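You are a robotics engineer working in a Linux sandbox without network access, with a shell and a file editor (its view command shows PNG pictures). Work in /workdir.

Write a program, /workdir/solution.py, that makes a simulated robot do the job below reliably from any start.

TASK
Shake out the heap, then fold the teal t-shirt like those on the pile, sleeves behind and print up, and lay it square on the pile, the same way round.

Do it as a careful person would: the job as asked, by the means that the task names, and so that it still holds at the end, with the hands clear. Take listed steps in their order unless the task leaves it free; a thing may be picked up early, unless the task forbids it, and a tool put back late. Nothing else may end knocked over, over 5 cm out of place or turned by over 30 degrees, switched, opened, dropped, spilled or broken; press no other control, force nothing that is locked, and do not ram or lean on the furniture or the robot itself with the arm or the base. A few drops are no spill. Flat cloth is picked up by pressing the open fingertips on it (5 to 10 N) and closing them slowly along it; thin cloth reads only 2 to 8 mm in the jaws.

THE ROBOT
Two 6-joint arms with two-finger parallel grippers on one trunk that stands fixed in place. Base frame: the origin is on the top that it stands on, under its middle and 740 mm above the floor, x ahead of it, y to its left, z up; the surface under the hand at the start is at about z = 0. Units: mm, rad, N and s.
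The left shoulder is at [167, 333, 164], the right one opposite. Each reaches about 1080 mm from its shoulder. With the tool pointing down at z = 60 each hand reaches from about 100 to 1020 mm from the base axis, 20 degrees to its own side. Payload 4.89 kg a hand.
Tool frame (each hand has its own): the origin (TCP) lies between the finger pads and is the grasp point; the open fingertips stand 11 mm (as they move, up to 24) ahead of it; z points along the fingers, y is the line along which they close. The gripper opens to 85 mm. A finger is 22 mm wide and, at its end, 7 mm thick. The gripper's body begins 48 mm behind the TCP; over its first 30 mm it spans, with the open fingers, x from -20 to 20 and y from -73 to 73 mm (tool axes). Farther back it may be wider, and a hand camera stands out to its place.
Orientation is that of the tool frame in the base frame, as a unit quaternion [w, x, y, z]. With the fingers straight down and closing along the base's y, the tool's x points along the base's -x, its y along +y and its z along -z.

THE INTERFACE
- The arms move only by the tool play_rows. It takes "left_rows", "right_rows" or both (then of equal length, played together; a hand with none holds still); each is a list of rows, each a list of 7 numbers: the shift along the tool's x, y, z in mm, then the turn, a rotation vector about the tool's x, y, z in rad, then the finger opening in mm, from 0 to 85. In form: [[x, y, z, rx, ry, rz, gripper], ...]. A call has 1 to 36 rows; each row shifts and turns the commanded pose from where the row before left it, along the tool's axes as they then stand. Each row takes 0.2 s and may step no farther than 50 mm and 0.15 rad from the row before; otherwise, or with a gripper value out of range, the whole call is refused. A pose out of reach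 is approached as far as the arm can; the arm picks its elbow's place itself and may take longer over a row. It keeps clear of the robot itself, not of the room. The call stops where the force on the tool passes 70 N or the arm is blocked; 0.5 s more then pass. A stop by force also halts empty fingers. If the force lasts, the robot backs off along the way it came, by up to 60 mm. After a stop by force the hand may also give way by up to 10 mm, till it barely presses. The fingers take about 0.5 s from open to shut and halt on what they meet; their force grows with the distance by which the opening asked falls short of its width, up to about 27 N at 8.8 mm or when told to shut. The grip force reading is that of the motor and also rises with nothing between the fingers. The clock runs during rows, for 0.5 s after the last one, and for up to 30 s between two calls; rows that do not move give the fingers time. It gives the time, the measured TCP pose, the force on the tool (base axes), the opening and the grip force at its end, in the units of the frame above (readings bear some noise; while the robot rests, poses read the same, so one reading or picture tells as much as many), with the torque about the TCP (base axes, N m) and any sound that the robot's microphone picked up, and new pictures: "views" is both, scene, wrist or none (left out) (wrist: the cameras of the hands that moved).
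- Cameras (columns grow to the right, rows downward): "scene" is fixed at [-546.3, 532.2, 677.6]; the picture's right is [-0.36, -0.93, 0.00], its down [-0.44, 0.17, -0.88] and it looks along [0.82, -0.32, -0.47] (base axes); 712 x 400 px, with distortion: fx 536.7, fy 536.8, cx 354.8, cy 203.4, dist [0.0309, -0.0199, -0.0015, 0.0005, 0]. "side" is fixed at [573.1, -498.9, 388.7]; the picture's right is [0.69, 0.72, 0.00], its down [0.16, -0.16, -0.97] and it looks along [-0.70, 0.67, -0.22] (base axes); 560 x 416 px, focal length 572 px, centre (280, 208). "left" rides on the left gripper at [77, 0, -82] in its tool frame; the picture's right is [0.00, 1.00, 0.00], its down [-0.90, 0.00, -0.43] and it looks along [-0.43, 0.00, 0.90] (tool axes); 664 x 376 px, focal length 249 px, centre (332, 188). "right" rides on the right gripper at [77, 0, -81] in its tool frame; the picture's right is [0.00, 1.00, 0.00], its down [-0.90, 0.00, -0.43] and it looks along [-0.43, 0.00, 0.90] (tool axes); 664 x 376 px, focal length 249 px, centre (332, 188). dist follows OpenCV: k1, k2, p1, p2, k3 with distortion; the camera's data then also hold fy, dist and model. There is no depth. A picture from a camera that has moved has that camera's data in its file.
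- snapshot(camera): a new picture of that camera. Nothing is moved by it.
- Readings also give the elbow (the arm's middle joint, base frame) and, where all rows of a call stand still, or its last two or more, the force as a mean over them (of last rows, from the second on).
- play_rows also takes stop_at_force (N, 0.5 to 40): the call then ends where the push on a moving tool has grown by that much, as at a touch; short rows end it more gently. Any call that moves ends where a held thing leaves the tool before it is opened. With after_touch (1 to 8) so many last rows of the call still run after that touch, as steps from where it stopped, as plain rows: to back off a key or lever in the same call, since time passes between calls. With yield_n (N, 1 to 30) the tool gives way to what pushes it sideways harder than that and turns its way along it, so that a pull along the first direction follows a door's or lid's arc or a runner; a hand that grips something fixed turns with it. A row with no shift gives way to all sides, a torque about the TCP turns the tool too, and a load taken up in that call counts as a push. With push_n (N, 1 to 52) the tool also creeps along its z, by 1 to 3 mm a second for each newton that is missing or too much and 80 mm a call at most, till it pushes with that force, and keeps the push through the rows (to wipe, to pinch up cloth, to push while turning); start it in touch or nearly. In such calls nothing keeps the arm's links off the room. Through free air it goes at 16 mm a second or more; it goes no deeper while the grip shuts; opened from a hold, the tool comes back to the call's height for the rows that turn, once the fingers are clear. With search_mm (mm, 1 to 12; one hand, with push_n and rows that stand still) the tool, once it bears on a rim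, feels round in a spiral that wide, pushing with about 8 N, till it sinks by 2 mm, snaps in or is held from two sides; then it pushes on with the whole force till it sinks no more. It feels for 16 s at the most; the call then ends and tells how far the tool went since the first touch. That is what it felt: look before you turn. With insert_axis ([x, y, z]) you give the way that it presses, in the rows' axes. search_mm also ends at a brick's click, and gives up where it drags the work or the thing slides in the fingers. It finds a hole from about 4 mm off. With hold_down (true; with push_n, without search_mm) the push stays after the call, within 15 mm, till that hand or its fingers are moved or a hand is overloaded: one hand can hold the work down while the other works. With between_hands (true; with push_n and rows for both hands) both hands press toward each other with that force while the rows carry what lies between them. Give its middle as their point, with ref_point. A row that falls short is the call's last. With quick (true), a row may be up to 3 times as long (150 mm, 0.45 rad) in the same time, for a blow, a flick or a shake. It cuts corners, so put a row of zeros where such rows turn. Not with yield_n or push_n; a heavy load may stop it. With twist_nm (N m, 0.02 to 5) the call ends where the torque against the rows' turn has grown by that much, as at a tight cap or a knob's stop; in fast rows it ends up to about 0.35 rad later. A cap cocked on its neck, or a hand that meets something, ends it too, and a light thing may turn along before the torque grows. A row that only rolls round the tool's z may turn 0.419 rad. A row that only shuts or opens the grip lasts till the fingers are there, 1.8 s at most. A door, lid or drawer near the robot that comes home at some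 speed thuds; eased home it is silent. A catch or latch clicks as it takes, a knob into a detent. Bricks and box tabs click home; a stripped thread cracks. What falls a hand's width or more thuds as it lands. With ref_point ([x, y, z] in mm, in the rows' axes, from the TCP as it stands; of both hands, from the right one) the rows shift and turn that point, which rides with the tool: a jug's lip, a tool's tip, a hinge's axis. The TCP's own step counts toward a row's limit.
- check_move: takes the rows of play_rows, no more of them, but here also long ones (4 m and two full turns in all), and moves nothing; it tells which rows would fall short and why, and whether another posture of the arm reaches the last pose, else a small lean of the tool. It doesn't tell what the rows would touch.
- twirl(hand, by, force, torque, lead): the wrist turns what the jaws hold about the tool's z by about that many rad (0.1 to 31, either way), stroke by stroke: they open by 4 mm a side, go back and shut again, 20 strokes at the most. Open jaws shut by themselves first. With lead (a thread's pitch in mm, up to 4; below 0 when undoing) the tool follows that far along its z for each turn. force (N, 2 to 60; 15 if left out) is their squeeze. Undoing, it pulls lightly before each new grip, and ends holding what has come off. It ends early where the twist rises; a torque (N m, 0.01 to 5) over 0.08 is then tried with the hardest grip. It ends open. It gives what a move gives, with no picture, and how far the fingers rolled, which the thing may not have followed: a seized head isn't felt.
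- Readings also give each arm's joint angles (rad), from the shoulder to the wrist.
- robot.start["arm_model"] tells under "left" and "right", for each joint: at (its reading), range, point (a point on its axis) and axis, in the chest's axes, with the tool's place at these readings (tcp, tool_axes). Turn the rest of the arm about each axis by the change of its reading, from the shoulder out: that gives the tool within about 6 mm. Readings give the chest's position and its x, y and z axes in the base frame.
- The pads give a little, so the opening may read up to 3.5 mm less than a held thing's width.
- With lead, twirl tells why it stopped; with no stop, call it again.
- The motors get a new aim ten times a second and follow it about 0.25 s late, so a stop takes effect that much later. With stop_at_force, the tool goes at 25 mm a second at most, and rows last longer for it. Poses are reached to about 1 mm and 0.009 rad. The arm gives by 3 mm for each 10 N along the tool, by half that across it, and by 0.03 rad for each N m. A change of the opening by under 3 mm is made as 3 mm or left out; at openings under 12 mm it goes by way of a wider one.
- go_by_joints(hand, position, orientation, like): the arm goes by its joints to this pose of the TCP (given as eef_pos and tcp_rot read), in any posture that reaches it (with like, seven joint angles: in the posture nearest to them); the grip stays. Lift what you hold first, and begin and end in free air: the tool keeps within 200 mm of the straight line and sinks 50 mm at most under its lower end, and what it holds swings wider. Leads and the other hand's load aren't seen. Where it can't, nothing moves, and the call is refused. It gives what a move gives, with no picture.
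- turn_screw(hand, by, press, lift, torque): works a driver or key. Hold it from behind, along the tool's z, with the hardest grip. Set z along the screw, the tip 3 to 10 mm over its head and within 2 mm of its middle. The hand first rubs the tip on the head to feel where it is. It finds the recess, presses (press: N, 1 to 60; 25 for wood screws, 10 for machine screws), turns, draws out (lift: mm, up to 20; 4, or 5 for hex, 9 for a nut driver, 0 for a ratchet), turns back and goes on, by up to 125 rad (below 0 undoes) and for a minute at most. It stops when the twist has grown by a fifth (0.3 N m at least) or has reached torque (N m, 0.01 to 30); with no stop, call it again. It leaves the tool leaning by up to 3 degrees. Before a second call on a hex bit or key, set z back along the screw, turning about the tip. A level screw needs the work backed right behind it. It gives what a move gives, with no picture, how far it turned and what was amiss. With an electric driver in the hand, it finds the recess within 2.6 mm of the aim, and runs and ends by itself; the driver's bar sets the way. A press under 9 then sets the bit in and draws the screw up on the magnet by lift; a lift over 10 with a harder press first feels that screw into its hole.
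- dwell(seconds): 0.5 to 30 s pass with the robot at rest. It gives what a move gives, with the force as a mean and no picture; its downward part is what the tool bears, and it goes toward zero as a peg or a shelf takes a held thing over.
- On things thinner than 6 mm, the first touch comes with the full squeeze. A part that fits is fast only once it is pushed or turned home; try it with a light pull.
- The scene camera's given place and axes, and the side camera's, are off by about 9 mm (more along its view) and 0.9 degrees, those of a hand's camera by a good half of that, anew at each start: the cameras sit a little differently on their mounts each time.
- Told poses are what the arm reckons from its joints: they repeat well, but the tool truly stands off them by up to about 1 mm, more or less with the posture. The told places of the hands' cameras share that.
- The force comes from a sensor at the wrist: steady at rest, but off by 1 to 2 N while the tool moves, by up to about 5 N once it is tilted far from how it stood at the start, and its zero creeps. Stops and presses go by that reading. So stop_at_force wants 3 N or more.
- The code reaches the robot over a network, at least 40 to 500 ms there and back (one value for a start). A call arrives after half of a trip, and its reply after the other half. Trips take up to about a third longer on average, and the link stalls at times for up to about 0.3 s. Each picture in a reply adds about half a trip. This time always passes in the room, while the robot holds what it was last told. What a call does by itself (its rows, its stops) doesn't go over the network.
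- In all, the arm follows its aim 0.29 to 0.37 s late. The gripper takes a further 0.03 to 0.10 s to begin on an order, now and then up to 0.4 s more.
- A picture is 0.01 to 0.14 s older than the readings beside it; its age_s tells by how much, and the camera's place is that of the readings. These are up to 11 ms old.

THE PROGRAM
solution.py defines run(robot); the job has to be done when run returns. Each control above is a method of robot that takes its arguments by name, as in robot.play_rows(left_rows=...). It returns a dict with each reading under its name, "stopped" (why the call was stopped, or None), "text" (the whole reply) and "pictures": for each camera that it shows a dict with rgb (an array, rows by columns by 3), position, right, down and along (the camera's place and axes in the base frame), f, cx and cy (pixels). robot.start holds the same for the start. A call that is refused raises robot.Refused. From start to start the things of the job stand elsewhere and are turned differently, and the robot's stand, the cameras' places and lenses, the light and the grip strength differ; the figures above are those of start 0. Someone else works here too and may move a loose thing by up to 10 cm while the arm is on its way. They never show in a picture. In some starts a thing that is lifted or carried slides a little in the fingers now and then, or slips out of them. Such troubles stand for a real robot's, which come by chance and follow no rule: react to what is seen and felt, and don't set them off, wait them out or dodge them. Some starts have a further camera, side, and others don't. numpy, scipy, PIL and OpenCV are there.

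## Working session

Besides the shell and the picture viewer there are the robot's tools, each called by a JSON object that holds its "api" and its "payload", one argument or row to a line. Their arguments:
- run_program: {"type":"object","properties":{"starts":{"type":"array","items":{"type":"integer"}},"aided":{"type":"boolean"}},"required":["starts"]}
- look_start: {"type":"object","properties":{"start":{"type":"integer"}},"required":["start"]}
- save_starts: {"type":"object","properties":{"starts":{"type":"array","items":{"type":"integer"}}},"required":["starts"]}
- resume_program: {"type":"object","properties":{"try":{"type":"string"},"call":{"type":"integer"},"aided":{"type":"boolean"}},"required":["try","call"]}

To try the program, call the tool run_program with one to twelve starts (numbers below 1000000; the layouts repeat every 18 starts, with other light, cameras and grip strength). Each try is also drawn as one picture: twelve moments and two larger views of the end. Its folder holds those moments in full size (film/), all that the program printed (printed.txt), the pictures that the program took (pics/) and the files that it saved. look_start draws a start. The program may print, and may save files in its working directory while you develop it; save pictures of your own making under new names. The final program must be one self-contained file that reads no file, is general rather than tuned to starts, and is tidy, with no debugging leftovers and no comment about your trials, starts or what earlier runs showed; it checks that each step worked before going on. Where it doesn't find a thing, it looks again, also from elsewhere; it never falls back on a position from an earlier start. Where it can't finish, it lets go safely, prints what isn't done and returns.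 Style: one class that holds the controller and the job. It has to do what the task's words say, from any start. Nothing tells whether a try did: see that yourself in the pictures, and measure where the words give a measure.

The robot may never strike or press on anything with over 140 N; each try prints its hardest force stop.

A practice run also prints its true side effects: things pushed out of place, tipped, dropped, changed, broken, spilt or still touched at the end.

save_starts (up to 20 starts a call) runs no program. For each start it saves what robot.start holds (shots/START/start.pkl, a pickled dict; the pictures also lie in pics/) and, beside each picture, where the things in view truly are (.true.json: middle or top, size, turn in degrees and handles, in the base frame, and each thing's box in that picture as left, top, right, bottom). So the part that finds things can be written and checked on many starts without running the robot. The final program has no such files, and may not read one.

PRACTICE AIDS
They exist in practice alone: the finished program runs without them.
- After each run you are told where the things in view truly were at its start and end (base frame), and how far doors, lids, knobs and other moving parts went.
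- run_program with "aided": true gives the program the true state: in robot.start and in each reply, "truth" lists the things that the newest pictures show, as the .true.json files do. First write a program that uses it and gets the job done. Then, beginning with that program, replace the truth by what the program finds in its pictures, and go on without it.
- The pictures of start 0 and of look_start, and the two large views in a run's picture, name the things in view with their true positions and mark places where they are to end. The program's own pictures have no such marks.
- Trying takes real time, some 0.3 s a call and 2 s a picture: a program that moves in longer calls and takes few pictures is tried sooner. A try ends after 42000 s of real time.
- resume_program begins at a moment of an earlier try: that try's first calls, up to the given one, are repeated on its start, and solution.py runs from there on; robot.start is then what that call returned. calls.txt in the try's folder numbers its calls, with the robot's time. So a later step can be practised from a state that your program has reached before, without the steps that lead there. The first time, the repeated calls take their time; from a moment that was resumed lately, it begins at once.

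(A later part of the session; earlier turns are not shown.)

```bash
cd /workdir; ls; ls dev tmp | head -80; wc -l dev/*.py
```

```text
dev
pics
runs
shots
solution.py
start0
tmp
dev:
a_arm.py
b_see.py
base.py
build.sh
c_shirt.py
core.py
d_job.py
dev.py
e1.py
e2.py
e3.py
e4.py
e5.py
e6.py
e7.py
fake.py
hooks.py
kin.py
looks.py
mont.py
viz.py
x1.py

tmp:
a.png
b.png
cal.pkl
cal.py
cal2.py
cal3.py
dry.py
mount.pkl
p1.py
start1
t1.py
t2.py
views9.pkl
   378 dev/a_arm.py
   259 dev/b_see.py
   131 dev/base.py
   101 dev/c_shirt.py
   371 dev/core.py
   302 dev/d_job.py
    46 dev/dev.py
    12 dev/e1.py
    13 dev/e2.py
    31 dev/e3.py
    78 dev/e4.py
    28 dev/e5.py
   107 dev/e6.py
    15 dev/e7.py
    29 dev/fake.py
    21 dev/hooks.py
    33 dev/kin.py
    43 dev/looks.py
    13 dev/mont.py
    26 dev/viz.py
    19 dev/x1.py
  2056 total
```

```bash
cd /workdir; cat dev/a_arm.py
```

```text
"""Shakes out a heaped t-shirt, folds it and lays it on the pile of folded ones.

A hand's pose is [x, y, z, yaw, lean x, lean y, opening]: the place of the shut fingertips (mm), the turn
about the vertical and the way the fingers point off straight down (degrees), and the finger opening (mm).
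Pictures are spread over a grid on the table, on which all things are found.
"""
import itertools
from types import SimpleNamespace

import cv2
import numpy as np
from scipy.optimize import least_squares
from scipy.spatial.transform import Rotation

HANDS = ("left", "right")
SIDE = {"left": 1.0, "right": -1.0}
X, Y, Z, YAW, LEAN_X, LEAN_Y, GRIP = range(7)
LEAN, TURNS = slice(LEAN_X, GRIP), slice(YAW, GRIP)
TIP = 24.0
CELL = 2.0
GRID_X, GRID_Y = np.meshgrid(np.arange(0, 860, CELL), np.arange(-640, 780, CELL), indexing="ij")
SHIRT_WIDTH, SHIRT_LENGTH, NECK_WIDTH = 345.0, 482.0, 112.0


def unit(v):
    v = np.asarray(v, float)
    return v / max(np.linalg.norm(v), 1e-9)


def across(v):
    return np.array([-v[1], v[0]])


def heading(degrees):
    return np.array([np.cos(np.radians(degrees)), np.sin(np.radians(degrees))])


def bearing(v):
    return np.degrees(np.arctan2(v[1], v[0]))


def wrap(angle, near=0.0, period=360.0):
    return (angle - near + period / 2) % period - period / 2 + near


def apart(a, b):
    return np.linalg.norm(np.asarray(a)[..., :2] - np.asarray(b)[..., :2], axis=-1)


class Trouble(Exception):
    """A step did not come out as planned."""


class ShirtFolder:
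    def __init__(self, robot):
        self.robot = robot
        self.state = robot.start
        self.base = {h: np.array(robot.start["arm_model"][h]["point"][0][:2], float) for h in HANDS}
        self.grip = {h: min(85.0, self.width(h)) for h in HANDS}
        self.random = np.random.default_rng(0)
        self.mount = {h: np.zeros(6) for h in HANDS}
        self.wall, self.shelf = 700.0, 690.0
        self.clutter = np.zeros(GRID_X.shape, bool)
        self.free = np.full(GRID_X.shape, 999.0)
        self.clutter_top = 62.0
        self.pile = None
        self.middle = 60.0
        self.held = []
        self.print_up = False

    # ------------------------------------------------------------------ the arms' model

    @staticmethod
    def rotations(poses):
        poses = np.atleast_2d(poses)
        zero = np.zeros(len(poses))
        lean = Rotation.from_rotvec(np.radians(np.column_stack([poses[:, LEAN_Y], -poses[:, LEAN_X], zero])))
        spin = Rotation.from_rotvec(np.radians(np.column_stack([zero, zero, poses[:, YAW]])))
        return (lean * spin).as_matrix() @ np.diag([-1.0, 1.0, -1.0])

    @staticmethod
    def retreat(opening):
        """How far the open fingertips stand behind the shut ones."""
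        return 57.0 * (1 - np.sqrt(1 - (max(opening / 2 - 5, 0) / 57.0) ** 2))

    def width(self, hand):
        return self.state[hand + "_grip_width"]

    def force(self, hand):
        return np.array(self.state[hand + "_ft_force"], float)

    def pose(self, hand):
        w, x, y, z = self.state[hand + "_tcp_rot"]
        rot = Rotation.from_quat([x, y, z, w]).as_matrix()
        tip = np.array(self.state[hand + "_eef_pos"], float) + TIP * rot[:, 2]
        lean = unit(rot[:2, 2]) * np.degrees(np.arccos(np.clip(-rot[2, 2], -1, 1)))
        upright = Rotation.from_rotvec(np.radians([-lean[1], lean[0], 0])).as_matrix() @ rot
        joints = np.degrees(self.state[hand + "_joint angles"])
        yaw = wrap(bearing(-upright[:2, 0]), SIDE[hand] * (joints[-1] - joints[0]))
        return np.array([*tip, yaw, *lean, self.grip[hand]])

    def poses(self):
        return {h: self.pose(h) for h in HANDS}

    def skeleton(self, hand, poses):
        """Spheres that wrap the arm at these poses, and how far each pose is from a limit or a thing (mm)."""
        poses = np.atleast_2d(poses)
        side, up = SIDE[hand], np.array([0.0, 0.0, 1.0])
        tx, ty, tz = np.moveaxis(self.rotations(poses), 2, 0)
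        tip = poses[:, :3]
        wrist = tip - (242 + TIP) * tz
        foot = np.array([*self.base[hand], 164.0])
        offset = wrist - foot
        rho = np.hypot(offset[:, 0], offset[:, 1])
        pan = np.arctan2(offset[:, 1], offset[:, 0]) + side * np.arcsin(np.minimum(134 / rho, 1))
        out = np.column_stack([np.cos(pan), np.sin(pan), 0 * pan])
        inward = side * np.cross(out, up)
        link = side * np.cross(inward, tz)
        link /= np.linalg.norm(link, axis=1, keepdims=True)
        knuckle = wrist - 100 * link
        r, h = ((knuckle - foot) * out).sum(1), knuckle[:, 2] - foot[2]
        span = np.hypot(r, h)
        rise = np.arctan2(r, h) - np.arccos(np.clip((425 ** 2 + span ** 2 - 392 ** 2) / (850 * span), -1, 1))
        elbow = foot + 425 * (np.sin(rise)[:, None] * out + np.cos(rise)[:, None] * up)
        cuff, shoulder = knuckle - 127 * inward, foot + 138 * inward
        roll = wrap(np.degrees(np.arctan2((link * ty).sum(1), -(link * tx).sum(1))), np.degrees(pan) - poses[:, YAW])
        half = poses[:, GRIP, None] / 2
        tool = [(tip - 22 * tz + k * (half + 4) * ty, 16) for k in (-1, 1)]
        tool += [(tip - 80 * tz + k * (16 + 0.7 * half) * ty, 30) for k in (-1, 1)]
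        tool += [(tip - 112 * tz + 84 * tx, 34), (tip - 135 * tz + 50 * tx, 22)]
        tool += [(tip - d * tz, 44) for d in (135, 180, 225, 275)] + [(wrist - 50 * link, 44)]
        fore = [(knuckle - 10 * link, 46), (knuckle - 65 * inward, 44), (cuff, 48)]
        fore += [(cuff + (elbow - cuff) * t, 42 + 14 * t) for t in (0.17, 0.34, 0.5, 0.67, 0.84, 1.0)]
        upper = [(elbow + 70 * inward, 60), (elbow + 145 * inward, 62)]
        upper += [(shoulder + (elbow - foot) * t, 48) for t in (0.17, 0.34, 0.5, 0.67, 0.84)]
        upper += [(shoulder + 10 * inward, 64), (foot + 70 * inward, 62), (foot + 0 * out, 64), (foot - 110 * up + 0 * out, 76)]
        parts = tool + fore + upper
        centres = np.stack([c for c, _ in parts], 1)
        radii = np.array([r for _, r in parts], float)
        n, m = len(tool), len(tool) + len(fore)
        own = np.minimum(self.gap(centres[:, :n + 1], radii[:n + 1], centres[:, m + 2:], radii[m + 2:]),
                         self.gap(centres[:, :n - 1], radii[:n - 1], centres[:, n + 3:m], radii[n + 3:m]))
        own = np.minimum(own, self.gap(centres[:, 4:6], radii[4:6], centres[:, n + 2:n + 3], radii[n + 2:n + 3]))
        post = np.array([[[-0.08 * z, 0.0, z] for z in range(40, 960, 70)]])
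        things = np.hypot(self.lookup(self.free, centres[:, :n]), np.maximum(centres[:, :n, 2] - self.clutter_top, 0))
        margins = [own - 12, 808 - span, span - 165, rho - 175, 3 * (168 - np.abs(roll)),
                   self.gap(centres[:, :m], radii[:m], post, np.full(post.shape[1], 50.0)) - 10,
                   (things - radii[:n]).min(1) + 4, (centres[:, 2:m, 2] - radii[2:m]).min(1),
                   self.wall - 8 - (centres[..., 0] + radii).max(1),
                   self.shelf - 8 - (centres[..., 1] + radii).max(1)]
        return centres, radii, np.min(margins, 0)

    @staticmethod
    def gap(a, ra, b, rb):
        distance = np.linalg.norm(a[..., :, None, :] - b[..., None, :, :], axis=-1)
        return (distance - ra[:, None] - rb).min((-1, -2))

    def room(self, poses):
        """The room (mm) of the left arm, of the right arm and between the two, at each pair of poses."""
        (a, ra, ma), (b, rb, mb) = (self.skeleton(h, poses[h]) for h in HANDS)
        return np.array(np.broadcast_arrays(ma, mb, self.gap(a, ra, b, rb) - 15))

    def clearance(self, tracks):
        """The least room that the arms have along these waypoints, a tight first one left aside."""
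        room = self.room(self.sample(tracks, 45.0, 12.0))
        return (room[:, 1:] - np.minimum(room[:, :1], 0)).min()

    def ease(self, tracks, others=None):
        """These waypoints with the hands turned and leant just as far as it takes to give the arms room."""
        tracks = {h: np.array(t, float) for h, t in tracks.items()}
        still = {h: (others or self.poses())[h] for h in HANDS if h not in tracks}
        scale = np.array([22.0, 11.0, 11.0])
        best = np.zeros((len(tracks), 3))
        for i in range(len(next(iter(tracks.values())))):
            before = best
            for spread in (0.0, 1.6, 1.1, 0.7, 0.45, 0.3, 0.18):
                tries = best + spread * self.random.normal(size=(70 if spread else 2, *best.shape))
                tries[0], tries[1] = best, 0.5 * best
                poses = {h: t[i] + np.pad(tries[:, k] * scale, ((0, 0), (3, 1))) for k, (h, t) in enumerate(tracks.items())}
                lack = np.maximum(11 - self.room({**still, **poses}), 0)
                cost = (lack ** 2).sum(0) / 5 + (tries ** 2 + 0.6 * (tries - before) ** 2).sum((1, 2))
                best = tries[cost.argmin()]
                if cost.min() < 1.5:
                    break
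            for k, track in enumerate(tracks.values()):
                track[i, TURNS] += best[k] * scale
        return {h: list(t) for h, t in tracks.items()}

    # ------------------------------------------------------------------ motion

    def complete(self, tracks, start=None):
        """Both hands' waypoints from where they stand; a hand with none, or with fewer, holds still."""
        count = max(len(t) for t in tracks.values())
        full = {}
        for hand, pose in (start or self.poses()).items():
            track = [pose, *tracks.get(hand, [])]
            full[hand] = np.array(track + track[-1:] * (count + 1 - len(track)), float)
        return full

    @staticmethod
    def sample(tracks, step, turn):
        change = np.array([np.diff(t, axis=0) for t in tracks.values()])
        swing = np.linalg.norm(change[..., TURNS], axis=2)
        length = np.linalg.norm(change[..., :3], axis=2) + TIP * np.radians(np.linalg.norm(change[..., LEAN], axis=2))
        counts = np.ceil(np.maximum(length / step, swing / turn).max(0) - 1e-6).clip(1).astype(int)
        times = np.concatenate([[0]] + [i + np.arange(1, n + 1) / n for i, n in enumerate(counts)])
        return {h: np.column_stack([np.interp(times, np.arange(len(t)), c) for c in t.T]) for h, t in tracks.items()}

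    def play(self, tracks, step=110.0, turn=20.0, views="none", check=True, **options):
        """Moves the hands through their waypoints, `step` mm and `turn` degrees a row at most."""
        full = self.complete(tracks)
        if check and self.clearance(full) < -8:
            raise Trouble("no clear way for the arms")
        if step > 48 or turn > 8:
            options["quick"] = True
        rows = {}
        for hand, poses in self.sample({h: full[h] for h in tracks}, step, turn).items():
            rot = self.rotations(poses)
            tcp = poses[:, :3] - TIP * rot[:, :, 2]
            shift = np.einsum("nji,nj->ni", rot[:-1], np.diff(tcp, axis=0))
            twist = Rotation.from_matrix(rot[:-1].transpose(0, 2, 1) @ rot[1:]).as_rotvec()
            rows[hand + "_rows"] = np.column_stack([shift, twist, poses[1:, GRIP].clip(0, 85)]).tolist()
        count = len(next(iter(rows.values())))
        for first in range(0, count, 36):
            part = {k: v[first:first + 36] for k, v in rows.items()}
            self.send(**part, views=views if first + 36 >= count else "none", **options)
            if self.state["stopped"]:
                break
        if self.state["stopped"] and "stop_at_force" not in options:
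            raise Trouble(self.state["stopped"])
        if not options.keys() & {"stop_at_force", "push_n"}:
            if any(np.linalg.norm(self.pose(h)[:3] - full[h][-1, :3]) > 25 for h in tracks):
                raise Trouble("a hand fell short")

    def send(self, **call):
        try:
            self.state = self.robot.play_rows(**call)
        except self.robot.Refused as refusal:
            raise Trouble(f"a move was refused: {refusal}") from None
        self.grip.update({h: call[h + "_rows"][-1][-1] for h in HANDS if h + "_rows" in call})

    @staticmethod
    def vary(pose, shift=(), z=None, grip=None):
        pose = np.array(pose, float)
        pose[:len(shift)] += shift
        if z is not None:
            pose[Z] = z
        if grip is not None:
            pose[GRIP] = grip
        return pose

    def rest(self, hand):
        return np.array([420, 40 + 400 * SIDE[hand], 380, 0, 0, 0, 85.0])

    def route(self, goals, height=150.0):
        """A clear way to these poses that crosses the table no lower than `height`, or None."""
        now = self.poses()
        rise = {h: self.vary(now[h], z=max(now[h][Z], height)) for h in goals}
        over = {h: self.vary(goals[h], z=max(goals[h][Z], height)) for h in goals}
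        home = {h: np.array([450, 30 + 300 * SIDE[h], 300, -20 * SIDE[h], 0, 0, now[h][GRIP]]) for h in goals}
        ways = []
        for stops in ([rise, over], [rise, home, over], [now, over], [now, home, over]):
            for order in [(None,) * 2] + list(itertools.product(goals, repeat=2)):
                way = [stops[0]]
                for start, end, first in zip(stops, stops[1:], order):
                    way += [{h: end[h] if first in (None, h) else start[h] for h in goals}, end]
                ways.append(way + [goals])
        for way in ways:
            way = [b for a, b in zip([now] + way, way) if any(np.abs(a[h] - b[h]).max() > 0.5 for h in goals)] or [goals]
            tracks = {h: [stop[h] for stop in way] for h in goals}
            if way[0] is not rise and any(now[h][Z] < 60 for h in goals) and way[0] is not goals:
                tracks = {h: [self.vary(now[h], z=max(now[h][Z], 60)), *tracks[h]] for h in goals}
            if self.clearance(self.complete(tracks)) >= -3:
                return tracks
        return None

    def travel(self, goals, views="none"):
        way = self.route(goals)
        if way is None:
            raise Trouble("no clear way for the arms")
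        self.play(way, step=130, turn=24, views=views)

    # ------------------------------------------------------------------ grasping

    def grasp_options(self, hand, spot):
        """Postures in which this hand can pinch at the spot, with their spheres and their cost."""
        poses, cost = [], []
        pan = bearing(spot.point - self.base[hand]) + 15 * SIDE[hand]
        for flip, swing, lean in itertools.product((0, 180), (0, 22, -22), (0, 12, -12, 24, -24, 36, -36)):
            yaw = wrap(bearing(spot.closing) - 90 + flip + swing, pan)
            tilt = lean * heading(yaw)
            poses.append([*(spot.point + 8 * unit(tilt)), 0, yaw, *tilt, spot.opening])
            cost.append(np.linalg.norm(tilt - spot.lean) + abs(swing) * 1.2 + abs(yaw - pan) / 12)
        poses = np.array(poses)
        centres, radii, margin = self.skeleton(hand, poses)
        keep = (margin > 0) & (self.skeleton(hand, poses + [0, 0, 60, 0, 0, 0, 0])[2] > 0)
        return poses[keep], centres[keep], radii, (np.array(cost) - np.minimum(margin, 24) / 3)[keep]

    def plan_grasp(self, spots, sequel, orders=None):
        """Picks hands and postures for pinching at the spots so that the moves after it are possible too.

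        sequel(grasps, spot_of) gives those moves' waypoints. Returns (grasps, spot_of, waypoints), or None.
        """
        choices = []
        for order in orders or itertools.permutations(HANDS, len(spots)):
            options = [self.grasp_options(h, spot) for h, spot in zip(order, spots)]
            if any(len(option[0]) == 0 for option in options):
                continue
            reach = sum(apart(spot.point, self.base[h]) for h, spot in zip(order, spots)) / 15
            if len(order) == 1:
                choices += [(cost + reach, order, [pose]) for pose, cost in zip(options[0][0], options[0][3])]
                continue
            (pa, a, ra, ca), (pb, b, rb, cb) = options
            room = self.gap(a[:, None], ra, b[None], rb) - 18
            choices += [(ca[i] + cb[j] + reach - min(room[i, j], 30) / 3, order, [pa[i], pb[j]]) for i, j in np.argwhere(room > 0)]
        tried = []
        for _, order, poses in sorted(choices, key=lambda choice: choice[0]):
            yaws = np.array([pose[YAW] for pose in poses])
            if sum(order == o and np.abs(yaws - y).max() < 90 for o, y in tried) >= 2:
                continue
            tried.append((order, yaws))
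            grasps, spot_of = dict(zip(order, poses)), dict(zip(order, spots))
            hover = {h: self.vary(grasps[h], z=25) if h in grasps else self.rest(h) for h in HANDS}
            if self.route(hover) is None:
                continue
            after = self.ease(sequel({h: self.vary(p, grip=0) for h, p in grasps.items()}, spot_of), hover)
            if self.clearance(self.complete(after, hover)) > -2:
                return grasps, spot_of, after
        return None

    def pinch(self, grasps, press=7.0):
        """Sets the open fingertips down at the grasp poses and closes them along the cloth."""
        floor = {}
        for hand, pose in grasps.items():
            lean = np.radians(np.linalg.norm(pose[LEAN]))
            floor[hand] = 10 * np.sin(lean) - self.retreat(pose[GRIP]) * np.cos(lean)
        self.travel({h: self.vary(grasps[h], z=floor[h] + 24) if h in grasps else self.rest(h) for h in HANDS})
        high = grasps
        for _ in range(2):
            down = {h: [self.vary(p, z=floor[h] - 0.5)] for h, p in high.items()}
            self.play(down, step=5.5, turn=8, check=False, stop_at_force=6)
            high = {h: p for h, p in grasps.items() if self.pose(h)[Z] > floor[h] + 3.5 and self.force(h)[Z] < 3}
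            if not high:
                break
        if any(self.pose(h)[Z] > floor[h] + 24 for h in grasps):
            raise Trouble("something lies under the fingers")
        tracks = {}
        for hand, pose in grasps.items():
            now, wiggle = self.pose(hand), 1.3 * heading(pose[YAW])
            tracks[hand] = [self.vary(now, wiggle * (i % 2 == 0), grip=pose[GRIP] * part)
                            for i, part in enumerate((1, 0.68, 0.36, 0, 0))]
        self.play(tracks, step=40, turn=8, check=False, push_n=press)
        self.check_hold(grasps)

    def check_hold(self, hands):
        if min(self.width(h) for h in hands) < 0.8:
            raise Trouble("the fingers hold no cloth")

    def release(self, wipes, gap=26.0):
        """Opens the fingers, draws each hand off along its wipe, which smooths the pinched bit, and lifts it."""
        tracks = {}
        for hand, wipe in wipes.items():
            now = self.vary(self.pose(hand), grip=self.width(hand) + gap)
            tracks[hand] = [self.vary(now, 1.5 * unit(wipe)), self.vary(now, (*wipe * 0.2, 1.5)),
                            self.vary(now, (*wipe * 0.6, 3)), self.vary(now, (*wipe, 12)), self.vary(now, (*wipe, 45))]
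        self.play(tracks, step=45, turn=8, check=False)

    def let_go(self):
        """Lowers whatever is held, opens the hands and lifts them clear."""
        holding = [h for h in HANDS if self.grip[h] < 10]
        if any(self.width(h) > 0.8 and self.pose(h)[Z] > 140 for h in holding):
            low = self.ease({h: [self.vary(self.pose(h), z=min(self.pose(h)[Z], 110))] for h in holding})
            if self.clearance(self.complete(low)) > -8:
                self.play(low, step=40, turn=8, check=False)
        if holding:
            self.play({h: [self.vary(self.pose(h), (0, 0, 4 * i), grip=50) for i in (1, 2, 3)] for h in holding},
                      step=40, turn=8, check=False)
        self.play(self.ease({h: [self.vary(p, z=max(p[Z], 160))] for h, p in self.poses().items()}), 45, 8, check=False)
```

```bash
cd /workdir; cat dev/b_see.py
```

```text
    # ------------------------------------------------------------------ cameras

    def picture(self, hand):
        """The hand camera's newest picture, with its place corrected for the way it sits on its mount."""
        raw = self.state["pictures"][hand]
        axes = np.column_stack([raw["right"], raw["down"], raw["along"]])
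        return SimpleNamespace(hand=hand, rgb=raw["rgb"], f=raw["f"], centre=np.array([raw["cx"], raw["cy"]]),
                               place=np.array(raw["position"], float) + axes @ self.mount[hand][:3],
                               axes=axes @ Rotation.from_rotvec(self.mount[hand][3:]).as_matrix())

    def photograph(self, goals):
        """Moves the open hands to these poses, or as near as there is room, and takes their pictures."""
        goals = self.ease({h: [[*goals[h], 85.0] if h in goals else self.rest(h)] for h in HANDS})
        self.travel({h: goals[h][0] for h in HANDS}, views="wrist")
        for hand in HANDS:
            if hand not in self.state["pictures"]:
                self.state["pictures"][hand] = self.robot.snapshot(camera=hand)["pictures"][hand]
        return {h: self.picture(h) for h in HANDS}

    @staticmethod
    def past_fingers(u, v):
        """Whether these directions of a hand camera pass its open fingers."""
        return (v < 0.12) | ((np.abs(u) < 0.26) & (v < 0.6)) | (v < 0.12 + 0.6 * (np.abs(u) - 0.64))

    def features(self, picture):
        grey = cv2.cvtColor(picture.rgb, cv2.COLOR_RGB2GRAY).astype(np.float32)
        grey = (255 * np.sqrt(grey / np.percentile(grey, 97)).clip(0, 1)).astype(np.uint8)
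        points, marks = cv2.SIFT_create(0, 4, 0.012, 12, 1.4, True).detectAndCompute(grey, None)
        uv = (np.array([p.pt for p in points]) + 0.5 - picture.centre) / picture.f
        keep = self.past_fingers(uv[:, 0], uv[:, 1] + 0.03)
        rays = np.column_stack([uv, np.ones(len(uv))])[keep]
        return SimpleNamespace(rays=rays / np.linalg.norm(rays, axis=1, keepdims=True),
                               marks=np.sqrt(marks / marks.sum(1, keepdims=True))[keep],
                               sizes=np.array([p.size for p in points])[keep])

    @staticmethod
    def meeting(a, ray_a, b, ray_b):
        """By what angle two rays miss each other, how far along each they come closest, and their angle's sine."""
        normal = np.cross(ray_a, ray_b)
        sine = np.maximum(np.linalg.norm(normal, axis=-1), 1e-6)
        far_a, far_b = ((np.cross(b - a, ray) * normal).sum(-1) / sine ** 2 for ray in (ray_b, ray_a))
        return ((b - a) * normal).sum(-1) / sine / np.maximum(np.hypot(far_a, far_b), 1), far_a, far_b, sine

    def calibrate(self, pictures):
        """Finds how the hand cameras sit on their mounts, from the marks that several pictures share."""
        found, matches = [self.features(p) for p in pictures], []
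        for i, j in itertools.combinations(range(len(pictures)), 2):
            a, b = found[i], found[j]
            ray_a, ray_b = (a.rays @ pictures[i].axes.T)[:, None], (b.rays @ pictures[j].axes.T)[None]
            miss, far_a, far_b, sine = self.meeting(pictures[i].place, ray_a, pictures[j].place, ray_b)
            point = pictures[i].place + far_a[..., None] * ray_a
            likely = (np.abs(miss) < 0.04) & (np.minimum(far_a, far_b) > 100) & (np.maximum(far_a, far_b) < 1100)
            likely &= (sine > 0.15) & (point[..., Z] > -40) & ((point[..., Z] < 170) | (point[..., Y] > self.shelf))
            likely &= np.minimum(*(apart(point, self.base[h]) for h in HANDS)) > 130
            likely &= np.abs(np.log(np.abs(a.sizes[:, None] * far_a / (b.sizes * far_b + 1e-9)) + 1e-9)) < 0.43
            unlike = np.where(likely, np.sqrt(np.maximum(2 - 2 * a.marks @ b.marks.T, 0)), 2)
            best, two = unlike.argmin(1), np.partition(unlike, 1, axis=1)
            sure = (unlike.argmin(0)[best] == np.arange(len(best))) & (two[:, 0] < np.minimum(0.42, 0.8 * two[:, 1]))
            matches += [(i, j, *a.rays[p], *b.rays[best[p]], np.hypot(a.sizes[p], b.sizes[best[p]])) for p in np.flatnonzero(sure)]
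        if len(matches) < 60:
            return
        matches = np.array(matches)
        i, j = matches[:, :2].T.astype(int)
        places, axes = np.array([p.place for p in pictures]), np.array([p.axes for p in pictures])
        owner, usual = [HANDS.index(p.hand) for p in pictures], np.array([4.5] * 3 + [0.008] * 3)

        def misses(guess):
            mount = (guess.reshape(2, 6) * usual)[owner]
            turned = axes @ Rotation.from_rotvec(mount[:, 3:]).as_matrix()
            moved = places + np.einsum("nij,nj->ni", axes, mount[:, :3])
            miss = self.meeting(moved[i], np.einsum("nij,nj->ni", turned[i], matches[:, 2:5]),
                                moved[j], np.einsum("nij,nj->ni", turned[j], matches[:, 5:8]))[0]
            return miss / np.hypot(0.0012, 0.00018 * matches[:, 8])

        guess = np.zeros(12)
        for tolerance in np.geomspace(18, 2, 12):
            weights = 1 / (1 + (misses(guess) / tolerance) ** 2)
            guess = least_squares(lambda g: np.r_[misses(g) * weights, g], guess, max_nfev=5).x
        self.mount = dict(zip(HANDS, guess.reshape(2, 6) * usual))
        for picture in pictures:
            picture.place = picture.place + picture.axes @ self.mount[picture.hand][:3]
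            picture.axes = picture.axes @ Rotation.from_rotvec(self.mount[picture.hand][3:]).as_matrix()

    def plan_view(self, picture, z):
        """The picture spread over the grid at height z, white-balanced on the table, and where it is valid."""
        local = (np.stack([GRID_X, GRID_Y, np.full_like(GRID_X, z)], -1) - picture.place) @ picture.axes
        uv = local[..., :2] / np.maximum(local[..., 2:], 1.0)
        pixel = (picture.centre + picture.f * uv - 0.5).astype(np.float32)
        valid = (pixel > 0).all(-1) & (pixel < np.array(picture.rgb.shape[1::-1]) - 1).all(-1)
        valid &= self.past_fingers(uv[..., 0], uv[..., 1])
        view = cv2.remap(cv2.GaussianBlur(picture.rgb.astype(np.float32), (0, 0), 0.6), pixel, None, cv2.INTER_LINEAR)
        sample = view[valid & (GRID_X > 100) & (GRID_X < 720) & (np.abs(GRID_Y) < 470)][::7]
        grey = sample[np.ptp(sample, axis=1) < 0.3 * sample.max(1)]
        return view / np.maximum(np.median(grey if len(grey) > 200 else sample, axis=0), 1), valid

    @staticmethod
    def colours(view):
        """How teal and how warm (the print's orange and yellow) each cell is, from 0 to 1."""
        r, g, b = np.moveaxis(view, -1, 0)
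        teal = np.clip((g - r) / (g + r + 0.06) / 0.27, 0, 1) * (b < 1.16 * g + 0.02)
        warm = np.clip(((r - b) / (r + b + 0.06) - 0.1) / 0.3, 0, 1) * (r > 0.55)
        return teal, warm

    def merge(self, pictures, z=2.0, skip_pile=False):
        """Where these pictures together show cloth, the print and anything at all, at height z."""
        total, cloth, ink = 0, 0, 0
        for picture in pictures:
            view, valid = self.plan_view(picture, z)
            if skip_pile:
                rim = self.box(self.pile, 14)
                shade = picture.place[:2] + (rim - picture.place[:2]) * (picture.place[Z] - z) / (picture.place[Z] - self.pile.top)
                valid &= ~self.filled(np.vstack([rim, shade]))
            teal, warm = self.colours(view)
            weight = valid / (apart(np.stack([GRID_X, GRID_Y], -1), picture.place) ** 2 + 250.0 ** 2) ** 2 * 1e11
            total, cloth, ink = total + weight, cloth + np.maximum(teal, warm) * weight, ink + warm * weight
        table = (GRID_X > 20) & (GRID_X < self.wall) & (GRID_Y < 590) & (GRID_Y > -580)
        return (cloth > 0.55 * total) & table, (ink > 0.4 * total) & table, total > 0

    # ------------------------------------------------------------------ shapes on the grid

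    @staticmethod
    def index(points):
        return np.round((np.asarray(points)[..., :2] - [GRID_X[0, 0], GRID_Y[0, 0]]) / CELL).astype(int)

    def lookup(self, grid, points):
        index = self.index(points).clip(0, np.array(grid.shape) - 1)
        return grid[index[..., 0], index[..., 1]]

    def filled(self, points):
        hull = cv2.convexHull(self.index(points)[:, ::-1].astype(np.int32))
        return cv2.fillConvexPoly(np.zeros(GRID_X.shape, np.uint8), hull, 1) > 0

    @staticmethod
    def box(shape, margin=0.0):
        return np.array([shape.centre + i * (shape.length / 2 + margin) * shape.axis + j * (shape.width / 2 + margin) * across(shape.axis)
                         for i, j in ((1, 1), (1, -1), (-1, -1), (-1, 1))])

    @staticmethod
    def blobs(mask, least=4000.0):
        mask = cv2.morphologyEx(mask.astype(np.uint8), cv2.MORPH_OPEN, cv2.getStructuringElement(cv2.MORPH_CROSS, (3, 3)))
        mask = cv2.morphologyEx(mask, cv2.MORPH_CLOSE, np.ones((3, 3), np.uint8))
        contours = cv2.findContours(mask, cv2.RETR_EXTERNAL, cv2.CHAIN_APPROX_NONE)[0]
        found = [cv2.drawContours(np.zeros_like(mask), [c], 0, 1, -1) > 0 for c in contours if cv2.contourArea(c) * CELL ** 2 > least]
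        return sorted(found, key=lambda blob: -blob.sum())

    @staticmethod
    def cells(mask):
        return np.column_stack([GRID_X[mask], GRID_Y[mask]])

    @staticmethod
    def distance(mask):
        """How far each cell is from the mask (mm)."""
        return CELL * cv2.distanceTransform((~mask).astype(np.uint8), cv2.DIST_L2, 5)

    @staticmethod
    def outline(mask):
        contours = cv2.findContours(mask.astype(np.uint8), cv2.RETR_EXTERNAL, cv2.CHAIN_APPROX_NONE)[0]
        return max(contours, key=len)[:, 0, ::-1] * CELL + [GRID_X[0, 0], GRID_Y[0, 0]]

    def corners(self, mask, radius=36.0):
        """The outline's jutting points, each with its outward direction and the share of cloth round it."""
        rim, inside = self.outline(mask), self.cells(mask)
        disc = cv2.getStructuringElement(cv2.MORPH_ELLIPSE, (2 * int(radius / CELL) + 1,) * 2).astype(np.float32)
        share = self.lookup(cv2.filter2D(mask.astype(np.float32), -1, disc / disc.sum()), rim)
        found = []
        for i in np.argsort(share):
            if share[i] < 0.44 and all(apart(rim[i], corner.point) > 45 for corner in found):
                outward = unit(rim[i] - inside[apart(inside, rim[i]) < 45].mean(0))
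                found.append(SimpleNamespace(point=rim[i], outward=outward, share=share[i]))
        return found

    def rectangle(self, mask, towards):
        """The rectangle that the mask fills, with its axis as near to `towards` as it goes."""
        points = self.cells(mask)
        angle = wrap(cv2.minAreaRect(points.astype(np.float32))[2], bearing(towards), 90)
        axis = heading(angle)
        (back, front), (right, left) = (np.percentile(points @ way, (1.5, 98.5)) for way in (axis, across(axis)))
        length, width = (front - back) / 0.97, (left - right) / 0.97
        return SimpleNamespace(centre=axis * (back + front) / 2 + across(axis) * (left + right) / 2, axis=axis,
                               length=length, width=width, fill=len(points) * CELL ** 2 / (length * width))

    # ------------------------------------------------------------------ the workplace

    def survey(self):
        """Looks over the table from several sides: sets the cameras right and finds the wall, the pile and other things."""
        stations = [((380, 280, 490, 0, -20, 0), (380, -150, 490, 0, -20, 0)),
                    ((330, 330, 330, -80, 0, 0), (430, -60, 300, -100, 0, 0)),
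                    ((480, 200, 400, -165, 10, 0), (480, -220, 330, -150, 0, 0)),
                    ((430, 160, 260, -100, 0, 15), (360, -280, 400, 60, 0, 0)),
                    ((400, 200, 330, 80, 0, 0), (520, -130, 300, 165, 0, 0)),
                    ((450, 300, 490, 0, -9, 0), (450, -200, 490, 0, -9, 0))]
        views = [self.photograph(dict(zip(HANDS, station))) for station in stations]
        self.calibrate([picture for view in views for picture in view.values()])
        self.wall = self.find_wall(views[-1].values())
        self.find_clutter(views[-1]["left"])
        self.find_pile([views[0], views[-1]])

    def find_wall(self, pictures):
        """Where the table ends ahead: the nearest line across it at which the colour changes."""
        changes = []
        for picture in pictures:
            view, valid = self.plan_view(picture, 0.0)
            strip = np.abs(GRID_Y[0] - picture.place[Y]) < 140
            shade = np.median(np.log(view[:, strip] + 0.02), axis=1)
            step = np.abs(shade[6:] - shade[:-6]).sum(1) + 4 * np.abs((shade[6:] - shade[:-6]) @ [1, 0, -1])
            changes.append(step * valid[3:-3, strip].all(1))
        change = np.min(changes, 0) * (GRID_X[3:-3, 0] > 640)
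        return GRID_X[3 + np.argmax(change > 0.6 * change.max()), 0] if change.max() > 0.12 else 730.0

    def find_clutter(self, picture):
        """Marks the table as taken from the first sharp edge on its left side outward."""
        view, valid = self.plan_view(picture, 55.0)
        shade = cv2.GaussianBlur(np.log(view.mean(-1) + 0.05).astype(np.float32), (0, 0), 1.3)
        slope = np.hypot(*np.gradient(shade))
        cloth = self.distance(np.maximum(*self.colours(view)) > 0.7) < 30
        edges = (slope > 0.035) & (self.distance(~valid) > 8) & ~cloth & (GRID_Y > 150) & (GRID_X < self.wall - 70)
        _, labels, stats, _ = cv2.connectedComponentsWithStats(edges.astype(np.uint8))
        edges &= stats[:, 2:4].max(1)[labels] * CELL > 50
        self.clutter = np.maximum.accumulate(edges | (GRID_Y > 600), axis=1)
        nearest = np.argmax(valid.any(1)) + 12
        self.clutter[:nearest] |= self.clutter[nearest]

    def find_pile(self, views):
        """Finds the squarest printed block of cloth in these pairs of pictures, and measures it from above."""
        best, choice = 0.0, None
        for view in views:
            cloth, ink, _ = self.merge([view["right"]], 60.0)
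            for blob in self.blobs(cloth, 25000):
                score = self.rectangle(blob, (1, 0)).fill + 0.2 * ((ink & blob).sum() > 250)
                if score > best + 0.03:
                    best, choice = score, self.cells(blob).mean(0)
        if choice is None:
            raise Trouble("the pile isn't to be seen")
        self.measure_pile(choice)

    def measure_pile(self, near):
        for _ in range(3):
            pictures = self.photograph({"right": (near[X] + 115, near[Y], 420, 0, -18, 0),
                                        "left": (near[X] + 115, near[Y] + 330, 420, 0, -18, -14)})
            close, rays = self.distance(self.filled(np.array([near]))) < 250, []
            for picture in pictures.values():
                cloth, ink, _ = self.merge([picture], 60.0)
                blob = max(self.blobs(cloth & close) or [close], key=lambda b: (b & (self.distance(~close) > 150)).sum())
                if (ink & blob).sum() > 150:
                    rays += [picture.place, unit(np.array([*self.cells(ink & blob).mean(0), 60.0]) - picture.place)]
            if len(rays) < 4:
                continue
            mark = rays[0] + self.meeting(*rays)[1] * rays[1]
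            cloth, _, _ = self.merge([pictures["right"]], mark[Z] - 8)
            blob = min(self.blobs(cloth), key=lambda b: self.lookup(self.distance(b), mark))
            pile = self.rectangle(blob, self.cells(blob).mean(0) - mark[:2])
            if apart(pile.centre, near) < 45 and pile.fill > 0.85:
                pile.top, pile.mark = mark[Z], mark[:2]
                self.pile, self.clutter_top = pile, max(mark[Z], 60.0)
                self.free = self.distance(self.clutter | self.filled(self.box(pile, 6)))
                return
            near = pile.centre
        raise Trouble("the pile can't be made out")
```

```bash
cd /workdir; cat dev/c_shirt.py
```

```text
    # ------------------------------------------------------------------ making out the shirt

    def look(self):
        """The loose shirt as it now lies: its cells, those of its print, and its corners."""
        pictures = []
        for x, reach, lean in ((450, 140, -9), (340, 190, -24), (520, 300, -9)):
            pictures += self.photograph({h: (x, self.middle + reach * SIDE[h], 490, 0, lean, 0) for h in HANDS}).values()
            cloth, _, seen = self.merge(pictures[-1:], self.pile.top)
            if (seen & ~cloth & self.filled(self.box(self.pile, -12))).sum() * CELL ** 2 > 1500:
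                self.measure_pile(self.pile.centre)
            cloth, ink, seen = self.merge(pictures, skip_pile=True)
            blobs = self.blobs(cloth)
            unseen = ~seen & ~self.filled(self.box(self.pile, 90))
            if blobs and (self.distance(unseen)[blobs[0]] < 5).sum() < 12:
                break
        if not blobs:
            raise Trouble("the shirt isn't to be seen")
        return self.describe(blobs[0], ink)

    def describe(self, mask, ink):
        return SimpleNamespace(mask=mask, ink=self.cells(ink & mask), rim=self.outline(mask), cells=self.cells(mask),
                               area=mask.sum() * CELL ** 2, corners=self.corners(mask))

    def find_hem(self, view):
        """The two corners that look most like those of the hem: a body's width apart, with straight edges at both."""
        off_rim = self.distance(view.mask & (self.distance(~view.mask) < 3))
        found = []
        for a, b in itertools.permutations(view.corners, 2):
            span, body, middle = apart(a.point, b.point), across(unit(b.point - a.point)), (a.point + b.point) / 2
            if abs(span - SHIRT_WIDTH) > 60 or not self.lookup(view.mask, middle + np.outer([50, 110, 170], body)).all():
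                continue
            misfit = self.lookup(off_rim, np.linspace(a.point, b.point, 15)).mean() + abs(span - SHIRT_WIDTH + 5) / 8
            for corner in (a, b):
                misfit += min(self.lookup(off_rim, corner.point + np.outer(np.arange(20, 200, 15), heading(bearing(body) + swing))).mean()
                              + abs(swing) / 4 for swing in range(-24, 25, 3))
            rank = misfit + 6 * (self.was_held(a) + self.was_held(b)) * (view.area < 140000)
            found.append(SimpleNamespace(corners=(b, a), body=body, middle=middle, span=span, misfit=misfit, rank=rank))
        return min((hem for hem in found if hem.misfit < 28), key=lambda hem: hem.rank, default=None)

    def was_held(self, corner):
        return any(apart(corner.point, place) < 60 for place in self.held)

    @staticmethod
    def find_neck(view, up):
        """The two high points of the neck opening, which the outline shows at its end towards `up`."""
        rim = view.rim[view.rim @ up > (view.rim @ up).max() - 45]
        side, best = across(up), None
        for middle in np.arange((rim @ side).min() + 30, (rim @ side).max() - 30, 4):
            offset = rim @ side - middle
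            parts = [np.abs(offset - k * NECK_WIDTH / 2) < 7 for k in (1, -1)] + [np.abs(offset) < 25]
            parts += [np.abs(offset - k * (NECK_WIDTH / 2 + 26)) < 4 for k in (1, -1)]
            if all(part.any() for part in parts[:3]):
                tops = [rim[part][(rim[part] @ up).argmax()] if part.any() else None for part in parts]
                heights = [top @ up if top is not None else (rim @ up).min() for top in tops]
                relief = heights[0] + heights[1] - heights[2] - (heights[3] + heights[4]) / 2
                if best is None or relief > best[0]:
                    best = relief, tops[0], tops[1]
        return best[1:] if best and best[0] > 8 else None

    def find_flat(self, view, hem):
        """The shirt's own frame if it lies spread out from hem to neck, else None."""
        neck = hem and self.find_neck(view, hem.body)
        if not neck:
            return None
        top = (neck[0] + neck[1]) / 2
        shirt = SimpleNamespace(top=top, down=unit(hem.middle - top), length=apart(hem.middle, top), hem=hem)
        edges = np.array([self.edges(view, shirt, u) for u in np.linspace(250, shirt.length - 45, 6)])
        shirt.girth = np.diff(edges).mean()
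        shirt.down = unit(shirt.down * (shirt.length + 205) / 2 + across(shirt.down) * edges.mean())
        shoulders = self.edges(view, shirt, 62)
        square = abs(unit(neck[0] - neck[1]) @ shirt.down) < 0.2 and abs(across(hem.body) @ shirt.down) < 0.2
        whole = shirt.length > SHIRT_LENGTH - 60 and shirt.girth > SHIRT_WIDTH - 45 and min(-shoulders[0], shoulders[1]) > 125
        return shirt if square and whole else None

    @staticmethod
    def local(shirt, points):
        """Points as distance down from the neck's top and sideways from the middle line."""
        return (points - shirt.top) @ np.column_stack([shirt.down, across(shirt.down)])

    @staticmethod
    def world(shirt, u, v):
        return shirt.top + u * shirt.down + v * across(shirt.down)

    def edges(self, view, shirt, u):
        """How far the cloth reaches to either side of the middle line, this far down from the neck."""
        local = self.local(shirt, view.cells)
        band = local[np.abs(local[:, 0] - u) < 5, 1]
        return np.array([band.min() - CELL / 2, band.max() + CELL / 2]) if len(band) else np.zeros(2)

    def nearest_corner(self, view, point):
        corner = min(view.corners, key=lambda c: apart(c.point, point))
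        if apart(corner.point, point) > 60:
            raise Trouble("a corner isn't where it should be")
        return corner

    def inset(self, view, point, depth):
        """The place `depth` inside the outline where it comes nearest to the point, and the way out from there."""
        edge = view.rim[apart(view.rim, point).argmin()]
        outward = unit(edge - view.cells[apart(view.cells, edge) < 40].mean(0))
        return edge - depth * outward, outward
```

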